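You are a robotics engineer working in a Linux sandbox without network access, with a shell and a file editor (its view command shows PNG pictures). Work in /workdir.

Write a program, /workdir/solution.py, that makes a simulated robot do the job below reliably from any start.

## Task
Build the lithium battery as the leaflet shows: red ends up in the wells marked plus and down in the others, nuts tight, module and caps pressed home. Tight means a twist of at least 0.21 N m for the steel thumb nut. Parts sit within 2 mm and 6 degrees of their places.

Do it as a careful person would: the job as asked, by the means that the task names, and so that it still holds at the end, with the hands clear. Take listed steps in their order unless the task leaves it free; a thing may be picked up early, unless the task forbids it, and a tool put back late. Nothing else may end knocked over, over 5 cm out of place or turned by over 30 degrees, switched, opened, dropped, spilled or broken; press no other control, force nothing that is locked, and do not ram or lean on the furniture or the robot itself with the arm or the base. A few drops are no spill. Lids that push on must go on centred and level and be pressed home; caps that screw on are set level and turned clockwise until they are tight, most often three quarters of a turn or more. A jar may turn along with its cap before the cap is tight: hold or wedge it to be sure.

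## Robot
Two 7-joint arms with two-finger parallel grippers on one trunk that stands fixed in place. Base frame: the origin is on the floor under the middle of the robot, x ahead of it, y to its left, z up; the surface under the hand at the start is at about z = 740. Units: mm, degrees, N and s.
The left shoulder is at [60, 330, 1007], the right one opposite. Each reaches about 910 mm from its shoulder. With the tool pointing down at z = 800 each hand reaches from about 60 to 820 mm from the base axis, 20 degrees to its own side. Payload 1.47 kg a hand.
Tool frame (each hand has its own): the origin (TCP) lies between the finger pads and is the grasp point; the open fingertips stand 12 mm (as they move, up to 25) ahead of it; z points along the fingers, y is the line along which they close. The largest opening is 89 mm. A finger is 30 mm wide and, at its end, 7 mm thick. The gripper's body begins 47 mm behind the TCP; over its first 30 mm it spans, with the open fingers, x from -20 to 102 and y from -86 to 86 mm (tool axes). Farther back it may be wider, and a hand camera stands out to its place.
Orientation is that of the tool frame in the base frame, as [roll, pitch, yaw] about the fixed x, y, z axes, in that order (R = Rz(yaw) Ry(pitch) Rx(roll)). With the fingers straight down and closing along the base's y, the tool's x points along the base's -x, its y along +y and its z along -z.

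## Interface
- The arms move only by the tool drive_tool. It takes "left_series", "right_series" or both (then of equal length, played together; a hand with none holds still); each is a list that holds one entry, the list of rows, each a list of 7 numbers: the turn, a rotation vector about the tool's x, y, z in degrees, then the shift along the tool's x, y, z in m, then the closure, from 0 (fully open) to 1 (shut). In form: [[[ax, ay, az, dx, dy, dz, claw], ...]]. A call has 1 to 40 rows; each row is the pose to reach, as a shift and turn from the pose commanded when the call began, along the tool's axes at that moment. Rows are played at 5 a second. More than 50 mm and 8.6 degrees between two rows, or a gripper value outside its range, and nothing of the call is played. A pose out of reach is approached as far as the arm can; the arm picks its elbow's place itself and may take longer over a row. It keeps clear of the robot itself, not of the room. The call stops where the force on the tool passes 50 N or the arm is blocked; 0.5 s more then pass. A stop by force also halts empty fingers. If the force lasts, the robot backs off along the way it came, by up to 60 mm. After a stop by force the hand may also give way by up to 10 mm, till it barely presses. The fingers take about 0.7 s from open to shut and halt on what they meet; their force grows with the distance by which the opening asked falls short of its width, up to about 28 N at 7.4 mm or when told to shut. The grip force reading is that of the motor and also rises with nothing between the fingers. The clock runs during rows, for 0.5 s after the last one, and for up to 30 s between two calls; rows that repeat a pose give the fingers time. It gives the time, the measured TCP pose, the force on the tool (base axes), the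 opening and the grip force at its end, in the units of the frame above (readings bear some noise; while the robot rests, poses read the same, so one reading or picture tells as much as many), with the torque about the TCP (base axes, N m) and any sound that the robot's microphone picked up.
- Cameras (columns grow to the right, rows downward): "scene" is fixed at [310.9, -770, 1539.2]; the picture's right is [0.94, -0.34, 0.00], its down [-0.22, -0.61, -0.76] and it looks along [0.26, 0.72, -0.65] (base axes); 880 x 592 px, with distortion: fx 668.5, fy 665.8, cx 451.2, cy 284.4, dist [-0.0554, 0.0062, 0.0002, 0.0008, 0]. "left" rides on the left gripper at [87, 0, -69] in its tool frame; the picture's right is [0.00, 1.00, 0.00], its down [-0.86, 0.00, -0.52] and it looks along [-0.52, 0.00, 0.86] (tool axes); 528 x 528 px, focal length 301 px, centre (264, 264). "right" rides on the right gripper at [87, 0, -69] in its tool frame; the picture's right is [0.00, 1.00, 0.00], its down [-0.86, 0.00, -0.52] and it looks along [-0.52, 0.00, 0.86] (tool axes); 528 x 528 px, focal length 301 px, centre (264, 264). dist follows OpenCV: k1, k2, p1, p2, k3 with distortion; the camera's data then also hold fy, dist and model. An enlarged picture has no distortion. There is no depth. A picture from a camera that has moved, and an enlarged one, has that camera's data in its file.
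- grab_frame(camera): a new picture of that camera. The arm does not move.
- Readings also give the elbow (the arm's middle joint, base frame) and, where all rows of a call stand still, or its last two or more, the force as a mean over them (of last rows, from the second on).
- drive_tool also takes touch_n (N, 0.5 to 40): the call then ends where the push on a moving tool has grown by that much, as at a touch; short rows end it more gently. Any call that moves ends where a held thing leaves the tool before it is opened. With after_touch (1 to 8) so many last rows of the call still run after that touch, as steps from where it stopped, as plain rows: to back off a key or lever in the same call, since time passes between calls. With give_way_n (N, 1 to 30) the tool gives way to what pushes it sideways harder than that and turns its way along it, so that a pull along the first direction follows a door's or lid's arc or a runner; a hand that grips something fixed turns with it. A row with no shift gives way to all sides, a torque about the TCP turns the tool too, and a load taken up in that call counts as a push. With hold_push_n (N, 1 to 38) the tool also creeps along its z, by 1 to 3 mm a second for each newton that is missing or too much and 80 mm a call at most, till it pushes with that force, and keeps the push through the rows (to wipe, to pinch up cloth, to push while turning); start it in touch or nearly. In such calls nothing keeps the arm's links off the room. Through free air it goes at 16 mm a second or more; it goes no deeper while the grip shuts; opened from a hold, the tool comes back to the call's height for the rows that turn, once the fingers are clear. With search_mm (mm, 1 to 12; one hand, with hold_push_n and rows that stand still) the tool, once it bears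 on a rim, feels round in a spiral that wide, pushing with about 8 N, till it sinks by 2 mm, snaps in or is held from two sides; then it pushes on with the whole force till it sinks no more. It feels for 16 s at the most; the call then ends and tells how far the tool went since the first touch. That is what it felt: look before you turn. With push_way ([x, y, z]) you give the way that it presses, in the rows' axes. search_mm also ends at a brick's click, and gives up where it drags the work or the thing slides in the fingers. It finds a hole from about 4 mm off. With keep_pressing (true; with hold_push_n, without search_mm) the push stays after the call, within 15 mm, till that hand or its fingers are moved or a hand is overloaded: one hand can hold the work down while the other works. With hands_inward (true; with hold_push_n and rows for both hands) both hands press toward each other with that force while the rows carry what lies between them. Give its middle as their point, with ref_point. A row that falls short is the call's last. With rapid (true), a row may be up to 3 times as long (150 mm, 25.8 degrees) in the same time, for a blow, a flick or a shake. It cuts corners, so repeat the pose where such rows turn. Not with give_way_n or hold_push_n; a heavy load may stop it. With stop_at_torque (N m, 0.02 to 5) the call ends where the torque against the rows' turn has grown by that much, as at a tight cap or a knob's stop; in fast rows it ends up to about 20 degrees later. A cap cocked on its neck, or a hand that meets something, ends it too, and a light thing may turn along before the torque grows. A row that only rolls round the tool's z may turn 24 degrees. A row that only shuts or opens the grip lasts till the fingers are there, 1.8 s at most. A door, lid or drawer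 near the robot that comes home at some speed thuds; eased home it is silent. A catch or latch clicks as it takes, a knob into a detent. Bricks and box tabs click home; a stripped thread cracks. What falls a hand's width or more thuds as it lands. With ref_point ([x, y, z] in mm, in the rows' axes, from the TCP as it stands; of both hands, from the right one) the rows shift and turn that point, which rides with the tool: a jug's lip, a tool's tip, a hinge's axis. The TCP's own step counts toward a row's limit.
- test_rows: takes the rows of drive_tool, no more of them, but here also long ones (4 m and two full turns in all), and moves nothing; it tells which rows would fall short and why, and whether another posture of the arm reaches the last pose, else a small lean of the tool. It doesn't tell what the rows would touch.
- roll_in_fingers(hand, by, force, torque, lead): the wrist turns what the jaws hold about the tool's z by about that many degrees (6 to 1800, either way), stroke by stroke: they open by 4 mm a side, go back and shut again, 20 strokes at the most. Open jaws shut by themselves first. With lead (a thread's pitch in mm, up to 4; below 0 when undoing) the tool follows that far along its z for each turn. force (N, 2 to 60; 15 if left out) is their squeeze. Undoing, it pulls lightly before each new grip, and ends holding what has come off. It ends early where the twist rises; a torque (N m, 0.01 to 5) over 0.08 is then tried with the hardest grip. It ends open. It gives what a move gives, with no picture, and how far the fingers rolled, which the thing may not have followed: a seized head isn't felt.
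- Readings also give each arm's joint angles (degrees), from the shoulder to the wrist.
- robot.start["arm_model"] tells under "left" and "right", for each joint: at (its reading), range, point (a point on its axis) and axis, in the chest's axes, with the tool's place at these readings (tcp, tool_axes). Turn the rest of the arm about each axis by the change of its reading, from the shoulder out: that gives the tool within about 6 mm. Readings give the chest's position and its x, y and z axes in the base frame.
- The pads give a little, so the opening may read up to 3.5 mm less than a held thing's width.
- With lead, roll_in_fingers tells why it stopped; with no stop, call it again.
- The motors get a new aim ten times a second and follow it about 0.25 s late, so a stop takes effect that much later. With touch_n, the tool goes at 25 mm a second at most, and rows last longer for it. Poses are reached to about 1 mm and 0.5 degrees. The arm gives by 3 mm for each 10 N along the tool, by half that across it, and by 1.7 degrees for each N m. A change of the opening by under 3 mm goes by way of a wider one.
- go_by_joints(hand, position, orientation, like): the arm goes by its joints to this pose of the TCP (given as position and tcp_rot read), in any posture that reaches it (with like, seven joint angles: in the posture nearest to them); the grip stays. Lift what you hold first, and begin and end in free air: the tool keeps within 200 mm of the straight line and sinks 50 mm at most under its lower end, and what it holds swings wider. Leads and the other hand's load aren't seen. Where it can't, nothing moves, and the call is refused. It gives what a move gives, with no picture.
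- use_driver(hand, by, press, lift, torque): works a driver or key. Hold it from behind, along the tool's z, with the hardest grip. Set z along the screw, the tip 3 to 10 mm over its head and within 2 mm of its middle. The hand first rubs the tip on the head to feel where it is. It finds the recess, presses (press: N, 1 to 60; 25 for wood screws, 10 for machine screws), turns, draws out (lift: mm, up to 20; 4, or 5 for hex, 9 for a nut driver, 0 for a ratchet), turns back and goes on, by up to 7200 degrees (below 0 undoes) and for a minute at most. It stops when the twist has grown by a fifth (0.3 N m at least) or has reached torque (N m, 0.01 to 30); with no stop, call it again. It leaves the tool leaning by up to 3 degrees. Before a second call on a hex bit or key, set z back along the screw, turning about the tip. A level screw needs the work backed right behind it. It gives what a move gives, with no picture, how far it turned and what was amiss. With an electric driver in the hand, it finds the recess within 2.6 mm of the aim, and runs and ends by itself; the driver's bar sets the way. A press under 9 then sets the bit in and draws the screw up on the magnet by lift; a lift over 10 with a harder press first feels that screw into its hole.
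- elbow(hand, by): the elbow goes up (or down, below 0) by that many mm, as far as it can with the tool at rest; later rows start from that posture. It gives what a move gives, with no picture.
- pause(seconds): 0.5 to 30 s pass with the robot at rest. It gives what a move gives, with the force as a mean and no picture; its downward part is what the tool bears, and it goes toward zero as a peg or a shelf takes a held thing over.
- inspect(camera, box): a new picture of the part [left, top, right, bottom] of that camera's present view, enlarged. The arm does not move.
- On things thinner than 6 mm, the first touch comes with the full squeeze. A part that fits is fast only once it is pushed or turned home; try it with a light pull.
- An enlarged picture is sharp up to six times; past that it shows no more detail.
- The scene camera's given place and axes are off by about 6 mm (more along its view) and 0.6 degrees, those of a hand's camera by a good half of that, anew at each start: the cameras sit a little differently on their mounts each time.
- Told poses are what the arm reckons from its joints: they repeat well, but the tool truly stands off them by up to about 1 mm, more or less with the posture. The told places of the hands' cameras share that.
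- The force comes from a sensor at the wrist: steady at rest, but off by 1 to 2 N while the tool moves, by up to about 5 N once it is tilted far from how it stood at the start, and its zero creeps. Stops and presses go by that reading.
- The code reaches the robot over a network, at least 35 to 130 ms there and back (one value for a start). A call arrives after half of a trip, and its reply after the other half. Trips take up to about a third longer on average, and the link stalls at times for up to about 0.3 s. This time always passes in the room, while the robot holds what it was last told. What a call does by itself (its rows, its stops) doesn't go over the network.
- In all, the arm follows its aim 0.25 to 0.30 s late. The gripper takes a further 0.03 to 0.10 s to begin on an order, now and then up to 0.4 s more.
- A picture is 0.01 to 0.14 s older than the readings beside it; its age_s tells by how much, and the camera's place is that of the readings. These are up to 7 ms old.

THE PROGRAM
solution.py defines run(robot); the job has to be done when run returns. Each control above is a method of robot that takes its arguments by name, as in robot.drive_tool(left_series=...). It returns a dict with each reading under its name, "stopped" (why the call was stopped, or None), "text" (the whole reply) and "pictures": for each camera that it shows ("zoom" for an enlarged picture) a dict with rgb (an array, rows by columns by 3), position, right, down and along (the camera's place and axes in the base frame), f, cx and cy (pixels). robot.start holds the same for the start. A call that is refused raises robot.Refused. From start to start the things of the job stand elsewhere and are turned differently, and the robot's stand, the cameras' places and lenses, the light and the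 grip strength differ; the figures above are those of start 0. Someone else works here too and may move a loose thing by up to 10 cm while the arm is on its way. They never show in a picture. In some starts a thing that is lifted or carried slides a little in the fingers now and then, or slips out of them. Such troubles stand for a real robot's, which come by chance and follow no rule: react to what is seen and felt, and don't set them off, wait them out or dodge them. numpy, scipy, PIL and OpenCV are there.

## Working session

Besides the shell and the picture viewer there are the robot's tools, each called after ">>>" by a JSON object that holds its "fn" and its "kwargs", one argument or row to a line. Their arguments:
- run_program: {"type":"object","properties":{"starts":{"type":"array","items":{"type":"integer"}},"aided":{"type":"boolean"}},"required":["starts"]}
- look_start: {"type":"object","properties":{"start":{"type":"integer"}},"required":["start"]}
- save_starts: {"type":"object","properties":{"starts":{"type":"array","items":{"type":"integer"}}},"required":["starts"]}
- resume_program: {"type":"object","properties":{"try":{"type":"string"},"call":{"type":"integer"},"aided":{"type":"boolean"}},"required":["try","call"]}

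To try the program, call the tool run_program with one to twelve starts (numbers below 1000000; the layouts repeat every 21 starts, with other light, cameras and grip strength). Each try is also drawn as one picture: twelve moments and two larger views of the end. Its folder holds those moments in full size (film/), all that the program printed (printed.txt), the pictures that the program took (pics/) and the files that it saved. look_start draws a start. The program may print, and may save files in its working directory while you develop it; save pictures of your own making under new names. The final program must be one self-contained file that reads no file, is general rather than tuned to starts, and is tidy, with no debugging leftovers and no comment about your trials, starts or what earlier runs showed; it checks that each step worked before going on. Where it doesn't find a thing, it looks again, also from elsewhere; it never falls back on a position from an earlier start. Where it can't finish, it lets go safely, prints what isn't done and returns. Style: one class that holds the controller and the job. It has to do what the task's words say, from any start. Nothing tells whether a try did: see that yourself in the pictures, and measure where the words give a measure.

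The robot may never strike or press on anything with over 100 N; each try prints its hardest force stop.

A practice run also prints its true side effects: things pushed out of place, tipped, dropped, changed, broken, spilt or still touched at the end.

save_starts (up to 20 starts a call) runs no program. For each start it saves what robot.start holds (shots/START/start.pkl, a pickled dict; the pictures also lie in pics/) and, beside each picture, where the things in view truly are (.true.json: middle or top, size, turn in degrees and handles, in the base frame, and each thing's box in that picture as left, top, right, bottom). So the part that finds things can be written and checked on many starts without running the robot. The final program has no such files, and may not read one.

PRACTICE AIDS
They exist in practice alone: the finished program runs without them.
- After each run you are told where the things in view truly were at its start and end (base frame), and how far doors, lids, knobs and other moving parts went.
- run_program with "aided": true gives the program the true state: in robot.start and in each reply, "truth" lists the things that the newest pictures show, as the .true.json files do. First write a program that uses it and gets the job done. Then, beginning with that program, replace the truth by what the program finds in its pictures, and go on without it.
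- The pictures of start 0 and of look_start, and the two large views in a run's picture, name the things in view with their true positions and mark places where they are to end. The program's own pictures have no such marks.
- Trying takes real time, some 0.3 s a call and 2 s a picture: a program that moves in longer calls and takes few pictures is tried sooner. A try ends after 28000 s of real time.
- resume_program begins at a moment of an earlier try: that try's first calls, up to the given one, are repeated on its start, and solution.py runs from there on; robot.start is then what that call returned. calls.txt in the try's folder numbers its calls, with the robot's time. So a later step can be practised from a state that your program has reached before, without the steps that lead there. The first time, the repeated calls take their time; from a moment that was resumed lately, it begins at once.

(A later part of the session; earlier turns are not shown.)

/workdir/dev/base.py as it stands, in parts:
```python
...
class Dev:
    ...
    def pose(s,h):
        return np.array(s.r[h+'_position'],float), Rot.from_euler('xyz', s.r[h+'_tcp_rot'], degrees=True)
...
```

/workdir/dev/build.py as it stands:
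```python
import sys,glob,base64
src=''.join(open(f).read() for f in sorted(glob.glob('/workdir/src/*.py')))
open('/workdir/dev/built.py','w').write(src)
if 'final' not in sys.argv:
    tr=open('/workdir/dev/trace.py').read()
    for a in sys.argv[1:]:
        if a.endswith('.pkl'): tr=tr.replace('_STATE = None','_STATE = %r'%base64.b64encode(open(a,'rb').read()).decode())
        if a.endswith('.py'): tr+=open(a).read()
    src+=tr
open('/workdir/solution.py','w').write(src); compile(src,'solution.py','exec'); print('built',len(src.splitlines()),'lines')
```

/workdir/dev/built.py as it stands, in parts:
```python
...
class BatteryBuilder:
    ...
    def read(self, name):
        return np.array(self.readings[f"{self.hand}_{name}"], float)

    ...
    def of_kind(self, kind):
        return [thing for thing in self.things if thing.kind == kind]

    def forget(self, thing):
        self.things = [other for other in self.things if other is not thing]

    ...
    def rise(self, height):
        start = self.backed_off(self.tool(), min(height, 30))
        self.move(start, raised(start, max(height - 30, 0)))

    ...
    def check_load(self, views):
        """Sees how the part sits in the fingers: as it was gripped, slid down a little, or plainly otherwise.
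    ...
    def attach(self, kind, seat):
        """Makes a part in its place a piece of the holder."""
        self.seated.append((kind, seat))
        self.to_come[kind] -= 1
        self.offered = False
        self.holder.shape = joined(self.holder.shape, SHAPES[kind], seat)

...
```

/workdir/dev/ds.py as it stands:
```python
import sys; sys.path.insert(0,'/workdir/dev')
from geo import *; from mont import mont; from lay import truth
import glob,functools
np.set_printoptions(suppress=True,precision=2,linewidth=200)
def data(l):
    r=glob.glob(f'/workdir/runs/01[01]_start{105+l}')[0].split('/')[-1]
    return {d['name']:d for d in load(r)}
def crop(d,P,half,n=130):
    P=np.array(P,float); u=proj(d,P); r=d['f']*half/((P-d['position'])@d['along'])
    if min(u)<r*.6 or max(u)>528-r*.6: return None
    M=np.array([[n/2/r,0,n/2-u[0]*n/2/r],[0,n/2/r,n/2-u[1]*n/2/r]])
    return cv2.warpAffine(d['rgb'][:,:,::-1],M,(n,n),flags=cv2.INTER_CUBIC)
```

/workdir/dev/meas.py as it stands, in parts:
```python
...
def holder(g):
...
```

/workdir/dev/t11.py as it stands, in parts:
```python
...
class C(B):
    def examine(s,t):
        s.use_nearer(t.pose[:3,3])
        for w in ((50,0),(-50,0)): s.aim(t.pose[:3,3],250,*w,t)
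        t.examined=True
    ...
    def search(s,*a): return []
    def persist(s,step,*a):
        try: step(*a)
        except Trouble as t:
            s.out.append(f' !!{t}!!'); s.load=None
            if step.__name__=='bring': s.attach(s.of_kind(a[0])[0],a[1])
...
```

```bash
cd /workdir; sed -n 230,460p src/g_job.py; cat dev/trace.py; cat dev/fake.py dev/t11.py
```

```text
        for nudge in NUDGES[1:4]:
            self.move(raised(tool, 50))
            tool, free = shifted(nudge) @ self.line_up(seat), self.read("ft_force")
            across, along = self.holder.pose[:3, :2].T
            along = along * np.sign(along @ tool[:3, 2] + 1e-3)
            dipped = about(tool, 4 * np.cross(Z, along), self.holder.pose[:3, 3] + 100 * along + 9 * Z)
            if self.feel(*[shifted(height * Z - 3 * along) @ dipped for height in (42, 24)]) > 3:
                continue
            centred = shifted(0.45 * ((self.read("ft_force") - free) @ across) * across)
            dipped, tool = centred @ dipped, centred @ tool
            self.move(shifted(24 * Z + along) @ dipped, shifted(21 * Z + 0.5 * along) @ tool, step=2, dwell=2)
            if self.feel(raised(tool, -1), force=7) < 9:
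                return self.confirm(self.release(), seat)
        raise Trouble("the divider does not go into its slots")

    def fit_lid(self, seat):
        self.lower_onto(seat, 26, 2.5)
        self.confirm(self.release(), seat)

    def fit_module(self, seat):
        self.lower_onto(seat, 20, 12, step=2)
        self.snap_home(seat, 22, search_mm=3)

    def fit_cap(self, seat):
        self.lower_onto(seat, 25, 4, step=3)
        self.snap_home(seat, 15)

    def snap_home(self, seat, force, **options):
        """Presses the load till it snaps; if no snap is heard, the fingertips press it once more."""
        if not self.snaps:
            self.press(force, **options)
        thing = self.release()
        if not self.snaps:
            self.follow(thing, [self.look_at(thing)], 6, LOOSE)
            if length((thing.pose - self.holder.pose @ seat)[:2, 3]) > 3:
                raise Trouble(f"the {thing.kind} has missed its place")
            self.press_top(thing.kind, seat)
        self.confirm(thing, seat)

    def press_top(self, kind, seat):
        """Presses a part home with the shut fingertips."""
        top = (self.holder.pose @ seat)[:3, 3] + SHAPES[kind].hull[:, 2].max() * Z
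        self.use_nearer(top)
        tools = tool_at(top, self.bearing(top), np.array([0, 8, 16, 24])) @ shifted(-fingertip(0) * Z)
        tool = tools[np.isfinite(postures(self.arms[self.hand], raised(tools, 60))[:, 0]).argmax()]
        tool = raised(tool, 15 * abs(tool[2, 0]))
        self.open_to(0)
        self.travel(raised(tool, 40))
        self.move(raised(tool, 14))
        self.feel(raised(tool, -2), step=2)
        self.press(30)
        short = self.tool()[2, 3] - tool[2, 3]
        self.draw_back()
        self.open_to(50)
        if not self.snaps and short > 1.5:
            raise Trouble(f"the {kind} does not snap home")

    def take_over(self, kind, seat):
        """Accepts a part that has got into its place in spite of trouble; returns whether there is one."""
        goal, known = self.holder.pose @ seat, self.things
        self.things = [thing for thing in known if thing.kind != kind or length((thing.pose - goal)[:3, 3]) > 15]
        if kind == "nut" or not self.sits(kind, seat):
            self.things, self.offered = known, False
            return False
        if kind in SMALL_PARTS:
            self.press_top(kind, seat)
        self.attach(kind, seat)
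        return True

    def bring(self, kind, seat):
        """Brings one part into its place, by way of stops if need be."""
        if self.offered and self.take_over(kind, seat):
            return None
        for _ in range(8):
            goal = raised(self.holder.pose @ seat, 6 * (kind == "divider"))
            move = self.choose(kind, goal)
            self.take(move)
            if move.final:
                self.snaps = 0
                return getattr(self, "fit_" + kind.split()[-1])(seat @ inverse(goal) @ move.end)
            self.put_down(move.end)
        raise Trouble(f"the {kind} was set down too often")

    # ------------------------------------------------------------ nuts

    def round_nut(self, centre):
        """The tool pose round a nut, wound back for a clockwise stroke."""
        return tool_at(centre + 22.8 * Z, self.bearing(centre) + STROKE / 2)

    def roll(self, angle, gap, pace=23.9, **options):
        """Sets the fingers, and then rolls the tool about its z; clockwise it follows the thread."""
        angles = np.linspace(0, angle, int(abs(angle) / pace) + 2)
        return self.drive(np.outer(angles, [0, 0, 1, 0, 0, PITCH / 360 * (angle > 0)]), gap, **options)

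    def stroke(self, angle, gap=23, **options):
        """Turns the nut between the fingers, opens them and winds back; returns whether the turn was stopped."""
        start = self.aimed[self.hand]
        stopped = self.roll(angle, gap, **options)["stopped"]
        self.roll(60 - (turn_of(inverse(start) @ self.aimed[self.hand])[2] + 60) % 360, NUT_OPENING)
        return stopped

    def fit_nut(self, seat):
        """Sets a nut on its stud and turns it till the thread holds it against a light pull."""
        goal = self.holder.pose @ seat
        winding = turn_of(self.round_nut(goal[:3, 3]) @ self.load.pose @ inverse(goal))[2]
        self.lower_onto(raised(seat, THREAD_LENGTH) @ turned(Z, winding), 14, 5, step=2)
        self.press(5, search_mm=3)
        load, self.load = self.load, None
        self.stroke(STROKE, 0, pace=8, hold_push_n=2, ref_point=load.pose[:3, 3].tolist())
        tool = self.round_nut(load.thing.pose[:3, 3])
        for _ in range(3):
            self.move(tool)
            self.stroke(STROKE, hold_push_n=2)
            self.move(tool)
            self.open_to(0)
            if self.move(raised(tool, 3), step=0.5, dwell=2, touch_n=3)["stopped"]:
                self.open_to(NUT_OPENING)
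                self.draw_back()
                self.forget(load.thing)
                return self.attach("nut", seat)
            self.feel(raised(tool, -1), step=1)
            self.open_to(NUT_OPENING)
        self.open_to(0)
        self.load, load.pose = load, inverse(tool) @ shifted(load.thing.pose[:3, 3])
        raise Trouble("the nut does not take the thread")

    def gauge_nut(self, seat):
        """Looks at a nut on its stud from two sides; returns its middle and how far it is above the lid."""
        for _ in range(3):
            centre, views = (self.holder.pose @ seat)[:3, 3], []
            if np.isnan(postures(self.arms[self.hand], raised(self.round_nut(centre), 50))[0]):
                self.use(OTHER[self.hand])
            self.open_to(NUT_OPENING)
            for turn in (180, 0):
                self.travel(raised(self.round_nut(centre), 50) @ turned(Z, turn))
                views += [self.look(), self.look(centre, 50)]
            self.find_holder(views)
            lid, nut = (Record(kind=kind, shape=SHAPES[kind], pose=self.holder.pose @ pose)
                        for kind, pose in (("lid", dict(SEATS)["lid"]), ("nut", raised(seat, 3))))
            if (length(nut.pose[:3, 3] - centre) < 15 and self.follow(lid, views, 3, (1, 1, 1, 1, 0.3, 1))
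                    and self.follow(nut, views, 6, (1, 1, 6, 1, 1, 0.1))):
                return nut.pose[:3, 3], (inverse(lid.pose) @ nut.pose)[2, 3] + LID_SEAT - seat[2, 3]
        raise Trouble("the nut cannot be seen on its stud")

    def run_down(self, seat):
        """Turns a nut till it is just above the lid: one nut alone would lever the lid's other end up."""
        for _ in range(5):
            centre, gap = self.gauge_nut(seat)
            if gap < 1.3:
                return
            self.come_down(self.round_nut(centre))
            angle = (gap - 0.75) / PITCH * 360
            for share in np.diff(np.r_[0:angle:STROKE, angle]):
                self.stroke(share)
            self.draw_back()
        raise Trouble("the nut does not run down")

    def twist(self):
        """The greatest steady twist that the nut stands while the pads creep over one of its teeth."""
        start, loose, twists = self.aimed[self.hand], self.read("moment")[2], [0]
        while len(twists) < 13 and max(twists) < FIRM - 0.04:
            self.drive([[0, 0, 0, 0, 0, 0]] + [[0, 0, 3, 0, 0, 0]] * 3, 0)
            twists.append(self.read("moment")[2] - loose)
        self.open_to(NUT_OPENING)
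        self.move(start)
        return max(twists)

    def tighten(self, seat):
        """Turns a nut till it bears, then as firmly as the fingers can, and feels that it is tight."""
        self.come_down(self.round_nut(self.gauge_nut(seat)[0]))
        for _ in range(5):
            if self.stroke(STROKE, 0, pace=8, stop_at_torque=BEARING):
                break
        for _ in range(3):
            self.stroke(STROKE, 0, pace=8, stop_at_torque=FIRM)
            if self.twist() > TIGHT:
                return self.draw_back()
        raise Trouble("the nut does not get tight")

    # ------------------------------------------------------------ the whole

    def persist(self, step, *arguments):
        for _ in range(8):
            try:
                return step(*arguments)
            except Trouble as trouble:
                self.recover(trouble)
        raise Trouble("a step failed again and again")

    def steps(self):
        """The job in the leaflet's order: what each step achieves, its method and its arguments."""
        first, second = (seat for kind, seat in SEATS if kind == "nut")
        steps = []
        for kind, seat in SEATS:
            steps += [("", self.make_room)] * (kind == "cell")
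            steps += [(f"{kind} in its place", self.bring, kind, seat)]
            steps += [("nut run down", self.run_down, seat)] * (kind == "nut")
            steps += [("nut tight", self.tighten, each) for each in (second, first, second) if seat is second]
        return steps

    def let_go(self):
        """Sets down what is still held, right below the hand."""
        if self.load:
            tool = self.tool()
            self.feel(raised(tool, TABLE - placed(tool, self.outside())[:, 2].min()), step=9)
            self.release()

    def build(self):
        steps = self.steps()
        self.attempt(self.unfold)
        try:
            self.find_station()
            self.persist(self.find_parts)
            for name, *step in steps[len(self.done):]:
                self.persist(*step)
                self.done.append(name)
        except Trouble as trouble:
            left = Counter(name for name, *_ in steps[len(self.done):] if name)
            print(f"Stopped, as {trouble}.  Not done:", ", ".join(f"{name} ({count} x)" for name, count in left.items()))
        self.attempt(self.get_clear, self.let_go, self.rest)


def run(robot):
    BatteryBuilder(robot).build()


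# ======================= DEV TRACE (not part of the final program) =======================
import pickle as _pk, time as _tm, traceback as _tb, base64 as _b64, zlib as _zl, sys as _sys
np.set_printoptions(suppress=True, precision=2, linewidth=200)
_LOG = open('trace.txt', 'w', buffering=1)
_STATE = None
def _log(*a): print(*a, file=_LOG)
def _rig(F): return f"{F[:3,3].round(1)} {turn_of(F).round(1)}"
def _txt(r): return ' | '.join(l for l in r['text'].split('\n') if l.strip() and not l.startswith(('left_', 'right_', 'chest', 'time_s', 'truth', 'left joints', 'right joints', 'stopped', 'zoom', 'picture', 'head pan')))[:260]
def _pack(b):
    d = {k: v for k, v in vars(b).items() if k not in ('robot', 'readings', 'shapes', '_fits')}
    names = {id(v): k for k, v in SHAPES.items()}
    class P(_pk.Pickler):
        def persistent_id(s, o):
            if id(o) in names: return names[id(o)]
            for k, ways in PINCHES.items() if isinstance(o, Record) else ():
                for i, w in enumerate(ways):
                    if w is o: return (k, i)
    import io; f = io.BytesIO(); P(f).dump(d); return _zl.compress(f.getvalue())
def _unpack(data):
    import io
    class U(_pk.Unpickler):
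        def persistent_load(s, k): return SHAPES[k] if isinstance(k, str) else PINCHES[k[0]][k[1]]
    return U(io.BytesIO(_zl.decompress(data))).load()
_Plain = BatteryBuilder
class BatteryBuilder(_Plain):
    def __init__(self, robot):
        self._fits = open('fits.pkl', 'wb'); self._recovering = False
        if _STATE:
            vars(self).update(_unpack(_b64.b64decode(_STATE))); self.robot, self.readings = robot, dict(robot.start)
            self.holder.shape.kind = 'holder'; self._resumed = True; self._np = 0; self.called = time.monotonic(); self.offered = getattr(self, 'offered', False); self.mistaken = getattr(self, 'mistaken', [])
            self._recovering = False; self.holder.shape.fallen = False; self.brink = self.walls[0] - 640; self.seated = getattr(self, 'seated', SEATS[:19 - sum(self.to_come[k] for k in FALLEN)])
            for t in self.things: t.examined = getattr(t, 'examined', False); t.shape.fallen = getattr(t.shape, 'fallen', False)
        else:
            self._n = 0; self._np = 0; self._resumed = False; super().__init__(robot)
    def call(self, control, aim=None, may_stop=False, **a):
        self._n += 1
        try: r = super().call(control, aim, may_stop, **a)
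        except Trouble as t:
            _log(f"  #{self._n} {control} TROUBLE {t} :: {_txt(self.readings)}"); raise
        if control == 'inspect':
            self._np += 1; self._pic = r['pictures']['zoom']
        elif control != 'pause' or _txt(r):
            o = {k: v for k, v in a.items() if not k.endswith('series') and k not in ('hand', 'position', 'orientation', 'like', 'push_way', 'ref_point')}
            n = len(a.get(self.hand + '_series', [[]])[0])
            _log(f"  #{self._n} t{r['time_s']:.0f} {self.hand[0]} {control[:5]}{n or ''} {self.tool()[:3,3].round(1)} g{self.read('finger_gap'):.1f} F{self.read('ft_force')} Mz{self.read('moment')[2]:.2f} {o or ''} {'STOP ' + str(r['stopped'])[:50] if r['stopped'] else ''} {_txt(r)}")
        return r
    def look(self, *a):
        v = super().look(*a); v.n = self._n
        cv2.imwrite(f'v{self._n}.jpg', self._pic['rgb'][:, :, ::-1], [cv2.IMWRITE_JPEG_QUALITY, 96])
        _pk.dump(('view', self._n, {k: x for k, x in self._pic.items() if k != 'rgb'}, self.hand, self.tool(), float(self.read('finger_gap'))), self._fits)
        self._fits.flush(); return v
    def follow(self, thing, views, *a, **k):
        before = thing.pose; r = super().follow(thing, views, *a, **k)
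        _pk.dump(('follow', [v.n for v in views], thing.kind, before, thing.pose, dict(self.mount)), self._fits)
        if r is False or thing.kind == 'holder' or (self.load and thing is self.load.thing) or length((thing.pose - before)[:3, 3]) > 3 or thing is getattr(self, '_target', None) or not any(t is thing for t in self.things):
            _log(f"    follow {thing.kind} {r} q{thing.quality:.2f} n{thing.seen} d{(thing.pose - before)[:3, 3].round(1)} r{turn_of(thing.pose @ inverse(before)).round(1)} at {thing.pose[:3,3].round(1)} v{[v.n for v in views][:3]}")
        return r
    def check_load(self, views):
        t = self.load.thing; before = t.pose; self._qs = []; super().check_load(views)
        _pk.dump(('follow', [v.n for v in views], t.kind, before, t.pose, dict(self.mount)), self._fits)
        _log(f"    LOAD {t.kind} q{np.array(self._qs)} d{(t.pose - before)[:3, 3].round(1)} r{turn_of(t.pose @ inverse(before)).round(1)} v{[v.n for v in views]}")
    def fit(self, things, *a, **k):
        super().fit(things, *a, **k); self._qs = getattr(self, '_qs', [])[-5:] + [things[0].quality]
    def search(self, model, views, *a):
        kind = model[0].kind + '+' * (model[0].step < 3.5) + '*' * model[-1].fallen; t0 = _tm.process_time(); r = super().search(model, views, *a)
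        _log(f"    search {kind} v{[v.n for v in views][:3]} {_tm.process_time() - t0:.1f}s:", '; '.join(f"{t.pose[:3,3].round(1)} t{angle_between(t.pose[:3,2], Z):.0f} q{t.quality:.2f} n{t.seen}{'*' * t.shape.fallen}" for t in r)); return r
    def plan(self, things, *a, **k):
        t0 = _tm.process_time(); m = super().plan(things, *a, **k); A, B = m.start @ m.grip, m.end @ m.grip; self._target = m.thing
        _log(f"PLAN {things[0].kind} {m.hand} final={m.final} cost{m.cost:.1f} {m.start[:3,3].round()}->{m.end[:3,3].round()} lean {angle_between(A[:3,2],-Z):.0f}/{angle_between(B[:3,2],-Z):.0f} w{m.way.width} grip{inverse(m.grip)[:3,3].round(1)} {_tm.process_time() - t0:.1f}s"); return m
    def save(self, what):
        open(f'state{self._n}.pkl', 'wb').write(_pack(self)); _log(f"== {what} call {self._n} t{self.readings['time_s']:.0f} done {len(self.done)} MB{__import__('resource').getrusage(0).ru_maxrss // 1024}")
    def persist(self, step, *a):
        if step.__name__ not in ('make_room', 'find_parts'): self.save(f"{step.__name__} {a[0] if a and isinstance(a[0], str) else ''}")
        return super().persist(step, *a)
    def gauge_nut(self, seat):
        r = super().gauge_nut(seat); _log(f"GAUGE {r[0]} gap {r[1]:.2f}"); return r
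    def recover(self, trouble):
        _log(f"!! RECOVER {trouble}"); self.save('recover'); self._recovering = True; return super().recover(trouble)
    def find_station(self):
        if not self._resumed: super().find_station(); _log('mounts', *[_rig(m) for m in self.mount.values()], 'holder', _rig(self.holder.pose), 'bias', self.bias, [e.pose[:3, 3] for e in self.eye.values()])
    def unfold(self):
        if not self._resumed: super().unfold()
    def find_parts(self):
        if not self._resumed or self._recovering: super().find_parts()
    def examine(self, thing):
        super().examine(thing); _log(f"EXAMINED {thing.kind} {thing.pose[:3,3].round(1)} t{angle_between(thing.pose[:3,2], Z):.0f} q{thing.quality:.2f}")
    def twist(self):
        r = super().twist(); _log(f"TWIST {r:.2f}"); return r
    def survey(self):
        r = super().survey(); _log('survey', self.surveys, {k: len(self.of_kind(k)) - n for k, n in self.to_come.items() if len(self.of_kind(k)) != n}, 'MB', __import__('resource').getrusage(0).ru_maxrss // 1024); return r
    def build(self):
        try: super().build()
        except BaseException: _tb.print_exc(file=_LOG); print('CRASH', _tb.format_exc()[-300:])
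        self.save('end')
"""kinematic smoke test: no vision, no physics"""
from rv import *
import built
class Fake:
    class Refused(Exception): pass
    def __init__(s,b): s.b=b; s.T={h:tool_of(b.arms[h],b.arms[h].rest) for h in HANDS}; s.gap={h:88.9 for h in HANDS}; s.n=0; s.m=0; s.q={}
    def reply(s,stopped=None,text=''):
        r=dict(stopped=stopped,text=text,time_s=s.n); s.n+=1
        for h in HANDS:
            r.update({h+'_position':s.T[h][:3,3],h+'_tcp_rot':Rotation.from_matrix(s.T[h][:3,:3]).as_euler('xyz',degrees=True),h+'_ft_force':[0,0,0],h+'_moment':[0,0,s.m],h+'_finger_gap':s.gap[h],h+'_joint angles':postures(s.b.arms[h],s.T[h])})
        return r
    def pause(s,seconds): return s.reply()
    def go_by_joints(s,hand,position,orientation,like):
        s.T[hand]=shifted(position); s.T[hand][:3,:3]=Rotation.from_euler('xyz',orientation,degrees=True).as_matrix(); return s.reply()
    def drive_tool(s,**k):
        import json; json.dumps(k)
        h=s.b.hand; rows=np.array(k[h+'_series'][0]); assert 1<=len(rows)<=40,len(rows)
        d=np.diff(np.r_[np.zeros((1,7)),rows],axis=0); assert length(d[:,3:6]).max()<.05 and length(d[:,:3]).max()<(24 if not rows[:,:2].any() else 8.6),d
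        s.T[h]=s.T[h]@frame(rows[-1,:3],rows[-1,3:6]*1000); s.gap[h]=max(88.9*(1-rows[-1,6]),getattr(s.b,'_w',0))
        s.m=s.m+.1 if rows[-1,2]==3 else 0
        return s.reply('stop' if k.get('touch_n')==3 or k.get("stop_at_torque")==.2 else None)
class B(BatteryBuilder):
    def look(s,*a): return None
    def follow(s,t,*a,**k): t.quality=1; t.seen=99; return True
    def examine(s,t): t.examined=True; return t
    def plan(s,*a,**k): m=super().plan(*a,**k); s._w=m.way.width; return m
    def gauge_nut(s,seat):
        c,g=super().gauge_nut(seat); s._g=4-getattr(s,'_g',0); return c,s._g
    def recover(s,t): raise RuntimeError(t)
    def find_station(s): pass
    def find_parts(s): pass
def load(run,n):
    r=Run(run); b=r.at(n); b.__class__=B; b.robot=Fake(b); b.readings=b.robot.reply(); b.bias={h:np.zeros(3) for h in HANDS}; b.aimed=dict(b.robot.T); from model import ARM_MODEL; b.arms={h:arm_of(ARM_MODEL[h],shifted(1007.1*Z)) for h in HANDS}; b.settled=True; b.offered=False; b.called=time.monotonic()
    for t in b.things: t.examined=False
    b.snaps=0; return b
if __name__=='__main__':
    b=load('018',814); b.done=b.steps()[:24]; b.build(); print(b.done[24:],b.robot.n)
"""kinematic run of the whole job on the surveyed layouts"""
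from fake import *
from model import ARM_MODEL
class C(B):
    def examine(s,t):
        s.use_nearer(t.pose[:3,3])
        for w in ((50,0),(-50,0)): s.aim(t.pose[:3,3],250,*w,t)
        t.examined=True
    def plan(s,things,*a,**k):
        t0=time.time(); m=super().plan(things,*a,**k); kind=things[0].kind; A,E=m.start@m.grip,m.end@m.grip
        hold=[c for w in PINCHES[kind] for g,c in zip(w.grips,w.costs) if np.array_equal(g,m.grip)][0]
        txt=f"{m.hand[0]}{angle_between(A[:3,2],-Z):.0f}/{angle_between(E[:3,2],-Z):.0f}"+(f"w{m.way.width:.0f}" if m.way.width!=PINCHES[kind][0].width else '')+(f"h{hold:.1f}" if hold>.7 else '')
        s.picks+=1
        if txt not in ('l0/0','r0/0') or not m.final or s.out[-1:]==['>']: s.out+=[('' if s.out[-1:]==['>'] else ' '+('EARLY' if 'ahead' in k else '')+(kind[:3]+':')*(kind!='cell'))+txt]+['>']*(not m.final and 'ahead' not in k)
        return m
    def go(s,joints,tool=None):
        path=np.linspace(s.read('joint angles'),joints,20); s.worst=min(s.worst,s.room(s.hand,path,relief_of([])).min()); s.close=min(s.close,s.spacing(s.hand,path).min()); super().go(joints,tool)
    def search(s,*a): return []
    def persist(s,step,*a):
        try: step(*a)
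        except Trouble as t:
            s.out.append(f' !!{t}!!'); s.load=None
            if step.__name__=='bring': s.attach(s.of_kind(a[0])[0],a[1])
def ready(l):
    b=C.__new__(C); b.mount={h:np.eye(4) for h in HANDS}; b.things=[Record(kind=k,shape=SHAPES[k],pose=p,examined=False) for k,p in pickle.load(open(f'/workdir/dev/sv{l}.pkl','rb'))]
    b.arms={h:arm_of(ARM_MODEL[h],shifted(1007.1*Z)) for h in HANDS}; b.eye=Run('023_2').at(0).eye; b.robot=Fake(b); b.readings=b.robot.reply(); b.bias={h:np.zeros(3) for h in HANDS}; b.aimed=dict(b.robot.T)
    b.settled=True; b.offered=False; b.called=np.inf; b.snaps=0; b.hand='right'; b.opening={h:WIDEST for h in HANDS}; b.to_come=dict(COUNTS); b.load=None; b.holder=b.of_kind('holder')[0]
    b.walls=b.holder.pose[:2,3]+(355,575); b.failures=[]; b.mistaken=[]; b.surveys=0; b.done=[]; b.out=[]; b.picks=0; b.worst=b.close=999; return b
if __name__=='__main__':
  for l in map(int,sys.argv[1:]):
    b=ready(l); t0=time.time(); lid=b.of_kind('lid')[0]
    for hand in HANDS[::-1]:
        b.use(hand)
        for t,h,ti in ((lid, 90, 7), (lid, 0, 0), (b.holder, 0, 38), (lid, -90, 7)): b.aim(t.pose[:3,3]+20*Z,330,h,ti,t)
    for _ in range(4): b.persist(b.survey)
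    for name,*step in b.steps(): b.persist(*step)
    b.rest()
    print(l,b.holder.pose[:2,3].round(),b.picks,f'picks {time.time()-t0:.0f}s room {b.worst:.0f} space {b.close:.0f}',''.join(b.out),flush=True)
```

```bash
cd /workdir; python3 - <<'E'
import re
p='dev/fake.py'; s=open(p).read()
s=s.replace("    def examine(s,t): t.examined=True; return t\n","    def examine(s,t): t.examined=True; return t\n    def check_load(s,v): pass\n")
open(p,'w').write(s)
p='dev/t11.py'; s=open(p).read()
s=s.replace("if step.__name__=='bring': s.attach(s.of_kind(a[0])[0],a[1])","if step.__name__=='bring': s.forget(s.of_kind(a[0])[0]); s.attach(a[0],a[1])")
s=s.replace("b.failures=[];","b.failures=[]; b.seated=[]; b.brink=b.holder.pose[0,3]-285;")
s=s.replace("for _ in range(4): b.persist(b.survey)","for _ in range(5): b.persist(b.survey)\n    b.surveys=1")
s=s.replace("    def search(s,*a): return []\n","    def search(s,*a): return []\n    def rise(s,h): s.rises.append(round(h)); super().rise(h)\n")
s=s.replace("b.picks=0;","b.picks=0; b.rises=[];").replace("''.join(b.out),flush=True)","''.join(b.out),'\\n',b.rises,flush=True)")
open(p,'w').write(s)
E
python3 dev/build.py; cd dev; (timeout 500 python3 t11.py 16 7 > /tmp/a.txt 2>&1 &) ; timeout 500 python3 t11.py 0 11 > /tmp/b.txt 2>&1; sleep 20; cat /tmp/a.txt /tmp/b.txt
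```

```text
built 1783 lines
16 [485. -38.] 19 picks 67s room 16 space 13  r7/8 l8/8h0.8 nut:r0/0h2.3 nut:r0/0h2.3 mod:r7/0w68 red:r8/8 
 [121, 92, 110, 90, 110, 90, 110, 90, 97, 90, 110, 90, 86, 90, 85, 82, 110, 82, 74, 82, 110, 82, 47, 73, 110, 80, 110, 48, 49, 45, 45, 82, 45, 45, 45, 45, 45, 112, 45, 45, 121, 46, 45, 134, 45, 45]
/workdir/dev/built.py:322: RuntimeWarning: invalid value encountered in cast
  cells = np.clip((points[..., :2] - GRID_ORIGIN + 0.5).astype(int), 0, GRID_SIZE - 1)
7 [687. -89.] 23 picks 98s room 40 space 11  r15/15 r7/8 r15/15 l0/0>r0/0 r15/15 l7/8 l8/8h0.8 l23/22 l22/23 l30/30 nut:r0/0>l0/0 nut:r8/8>r0/0 mod:r44/14w68h2.7>r36/0w68 
 [68, 94, 110, 93, 111, 94, 110, 99, 49, 99, 73, 90, 110, 94, 110, 90, 97, 77, 110, 73, 110, 78, 98, 78, 121, 85, 110, 80, 110, 48, 121, 128, 124, 45, 45, 122, 130, 124, 45, 45, 45, 45, 45, 121, 134, 147, 45, 45, 122, 46, 45, 110, 46, 45]
0 [584. -39.] 27 picks 223s room -8 space 2  l8/8 l30/60>l0/0 l0/30w70h0.8>l60/30 l5/8>l38/52>l7/8 nut:r60/30h2.1>r30/60>r0/0 mod:l29/8w68 red:r60/30>r60/30h1.1>r0/0 
 [97, 90, 110, 90, 109, 90, 110, 90, 42, 84, 110, 90, 110, 90, 49, 108, 99, 82, 98, 82, 133, 132, 112, 95, 110, 82, 123, 141, 51, 118, 111, 77, 110, 80, 110, 48, 133, 45, 45, 49, 148, 51, 145, 87, 45, 45, 45, 45, 45, 79, 45, 45, 134, 46, 45, 145, 150, 147, 138, 136, 45, 45]
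```

```bash
cd /workdir; cat /tmp/b.txt | tail -2; cat dev/off.py dev/rv.py; grep -n "divider" runs/025_start133/trace.txt | head -20
```

```text
0 [584. -39.] 27 picks 223s room -8 space 2  l8/8 l30/60>l0/0 l0/30w70h0.8>l60/30 l5/8>l38/52>l7/8 nut:r60/30h2.1>r30/60>r0/0 mod:l29/8w68 red:r60/30>r60/30h1.1>r0/0 
 [97, 90, 110, 90, 109, 90, 110, 90, 42, 84, 110, 90, 110, 90, 49, 108, 99, 82, 98, 82, 133, 132, 112, 95, 110, 82, 123, 141, 51, 118, 111, 77, 110, 80, 110, 48, 133, 45, 45, 49, 148, 51, 145, 87, 45, 45, 45, 45, 45, 79, 45, 45, 134, 46, 45, 145, 150, 147, 138, 136, 45, 45]
"""offline harness"""
import sys; sys.path.insert(0,'/workdir/dev')
from ds import *
import time
src=''.join(open(f).read() for f in sorted(glob.glob('/workdir/src/*.py')))
open('/workdir/dev/built.py','w').write(src)
from built import *
def toolof(d):
    p,r=d['tcp'][d['hand']]; F=np.eye(4); F[:3,:3]=Rotation.from_euler('xyz',r,degrees=True).as_matrix(); F[:3,3]=p; return F
def bare():
    b=BatteryBuilder.__new__(BatteryBuilder); b.mount={h:np.eye(4) for h in HANDS}; b.things=[]; b.seated=[]; b.brink=-np.inf; b.shapes=dict(SHAPES); b.called=np.inf; b.mistaken=getattr(b,'mistaken',[]); b.surveys=getattr(b,'surveys',1); return b
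def mk(b,d,gap=88.8):
    v=b.make_view(d,d['hand'],toolof(d),gap); v.name=d['name']; return v
def thing(kind,pose): return Record(kind=kind,shape=SHAPES[kind],pose=pose)
def show(b,v,things,gamma=.7):
    im=(255*(np.clip(np.nan_to_num(np.exp(v.image)-10,nan=90),0,255)/255)**gamma).astype('B')[:,:,::-1].copy()
    for t in things:
        m=b.unhidden(t,v,b.things)
        if not m.any(): continue
        P,O,off,st,px=b.match_edges(t,v,.8,m)
        uv=b.pixels(v,placed(inverse(b.camera(v)),P)); ok=st*(abs(off)<.45+1.2*px)>.5
        for u,o in zip(uv,ok): cv2.circle(im,tuple((u*16).astype(int).tolist()),20,(0,255,0) if o else (255,0,255),-1,cv2.LINE_AA,4)
    return im
def desc(t): return f"{t.kind} {t.pose[:3,3]} {turn_of(t.pose)} q{t.quality:.2f} n{t.seen}"
def rigid(F): return np.r_[F[:3,3],turn_of(F)]
"""replay views of a traced run"""
import sys,os; sys.path.insert(0,'/workdir/dev')
os.environ.setdefault('OMP_NUM_THREADS','1'); os.environ.setdefault('OPENBLAS_NUM_THREADS','1')
from off import *
import io,zlib
def unpack(data):
    class U(pickle.Unpickler):
        def persistent_load(s,k): return SHAPES[k] if isinstance(k,str) else PINCHES[k[0]][k[1]]
    return U(io.BytesIO(zlib.decompress(data))).load()
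class Run:
    def __init__(s,name):
        s.dir=(glob.glob(f'/workdir/runs/{name}')+glob.glob('/workdir/runs/%s_start%s'%tuple((name.split('_')+[0])[:2]))+glob.glob(f'/workdir/runs/{name}*'))[0]; s.views={}; s.follows=[]; f=open(s.dir+'/fits.pkl','rb')
        while True:
            try: r=pickle.load(f)
            except Exception: break
            if r[0]=='view': s.views[r[1]]=r[2:]
            else: s.follows.append(r[1:])
        s.states=sorted(int(p.split('state')[-1][:-4]) for p in glob.glob(s.dir+'/state*.pkl'))
    def at(s,n):
        k=max([k for k in s.states if k<=n],default=s.states[0]); b=BatteryBuilder.__new__(BatteryBuilder)
        vars(b).update(unpack(open(f'{s.dir}/state{k}.pkl','rb').read())); b.shapes=dict(SHAPES,holder=b.holder.shape); b.holder.shape.kind='holder'; b.called=np.inf; b.mistaken=getattr(b,'mistaken',[]); b.surveys=getattr(b,'surveys',1); b.holder.shape.fallen=False; b.brink=b.walls[0]-640; b.seated=getattr(b,'seated',SEATS[:19-sum(b.to_come[k] for k in FALLEN)]); return b
    def rgb(s,n): return cv2.imread(f'{s.dir}/v{n}.jpg')
    def view(s,b,n):
        pic,hand,tool,gap=s.views[n]; v=b.make_view(dict(pic,rgb=s.rgb(n)[:,:,::-1]),hand,tool,gap); v.n=n; v.tool=tool; return v
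    def fits(s,n,kind=None): return [f for f in s.follows if n in f[0] and kind in (None,f[1])]
    def overlay(s,n):
        b=s.at(n); last={}
        for f in s.fits(n): last[(f[1],*(f[2][:2,3]//12))]=f; b.mount=f[4]
        b.things=[Record(kind=f[1],shape=b.shapes[f[1]],pose=f[3]) for f in last.values()]
        im=show(b,s.view(b,n),b.things); cv2.putText(im,str(n),(4,20),0,.7,(255,255,255),2); return im
def sheet(ims,cols,size=None,name='a'):
    ims=[cv2.resize(i,(size,size),interpolation=cv2.INTER_AREA) if size else i for i in ims]; cv2.imwrite(f'/workdir/view/{name}.png',mont(ims,cols))
if __name__=='__main__':
    r=Run(sys.argv[1]); ns=[int(a) for a in sys.argv[2:] if a.isdigit()]
    sheet([r.rgb(n) if 'raw' in sys.argv else r.overlay(n) for n in ns],min(3,len(ns)),420 if len(ns)>2 else None)
25:    search divider v[34, 35, 36] 7.4s: [ 621.  -288.5  784. ] [  0.    0.  -89.9] q0.94 n402
323:== bring divider call 439 t777 done 24
324:PLAN divider right final=True cost1.5 [ 621. -288.  784.]->[684. -88. 799.] lean 0/0 w2 grip[ 0.  -0.  37.4] 0.4s
328:    follow divider True q0.93 n108 d[0.1 0.3 0. ] r[-0.  0.  0.] at [ 620.8 -288.2  784. ] v[444, 445]
330:    follow divider True q0.92 n48 d[-0.  0.  0.] r[-0.  -0.  -0.1] at [ 620.8 -288.2  784. ] v[448]
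335:    follow divider True q0.98 n32 d[ 0. -0. -0.] r[-0.2 -0.   0. ] at [684.4 -89.1 918. ] v[454, 455]
338:    follow divider True q0.99 n32 d[-0. -0. -0.] r[-0.2 -0.  -0. ] at [686.3 -89.  843.4] v[458, 459]
346:    follow divider True q0.81 n108 d[ 0.2 -0.5 -0. ] r[ 0.5  0.1 -0.2] at [686.3 -88.9 793. ] v[466, 467]
```

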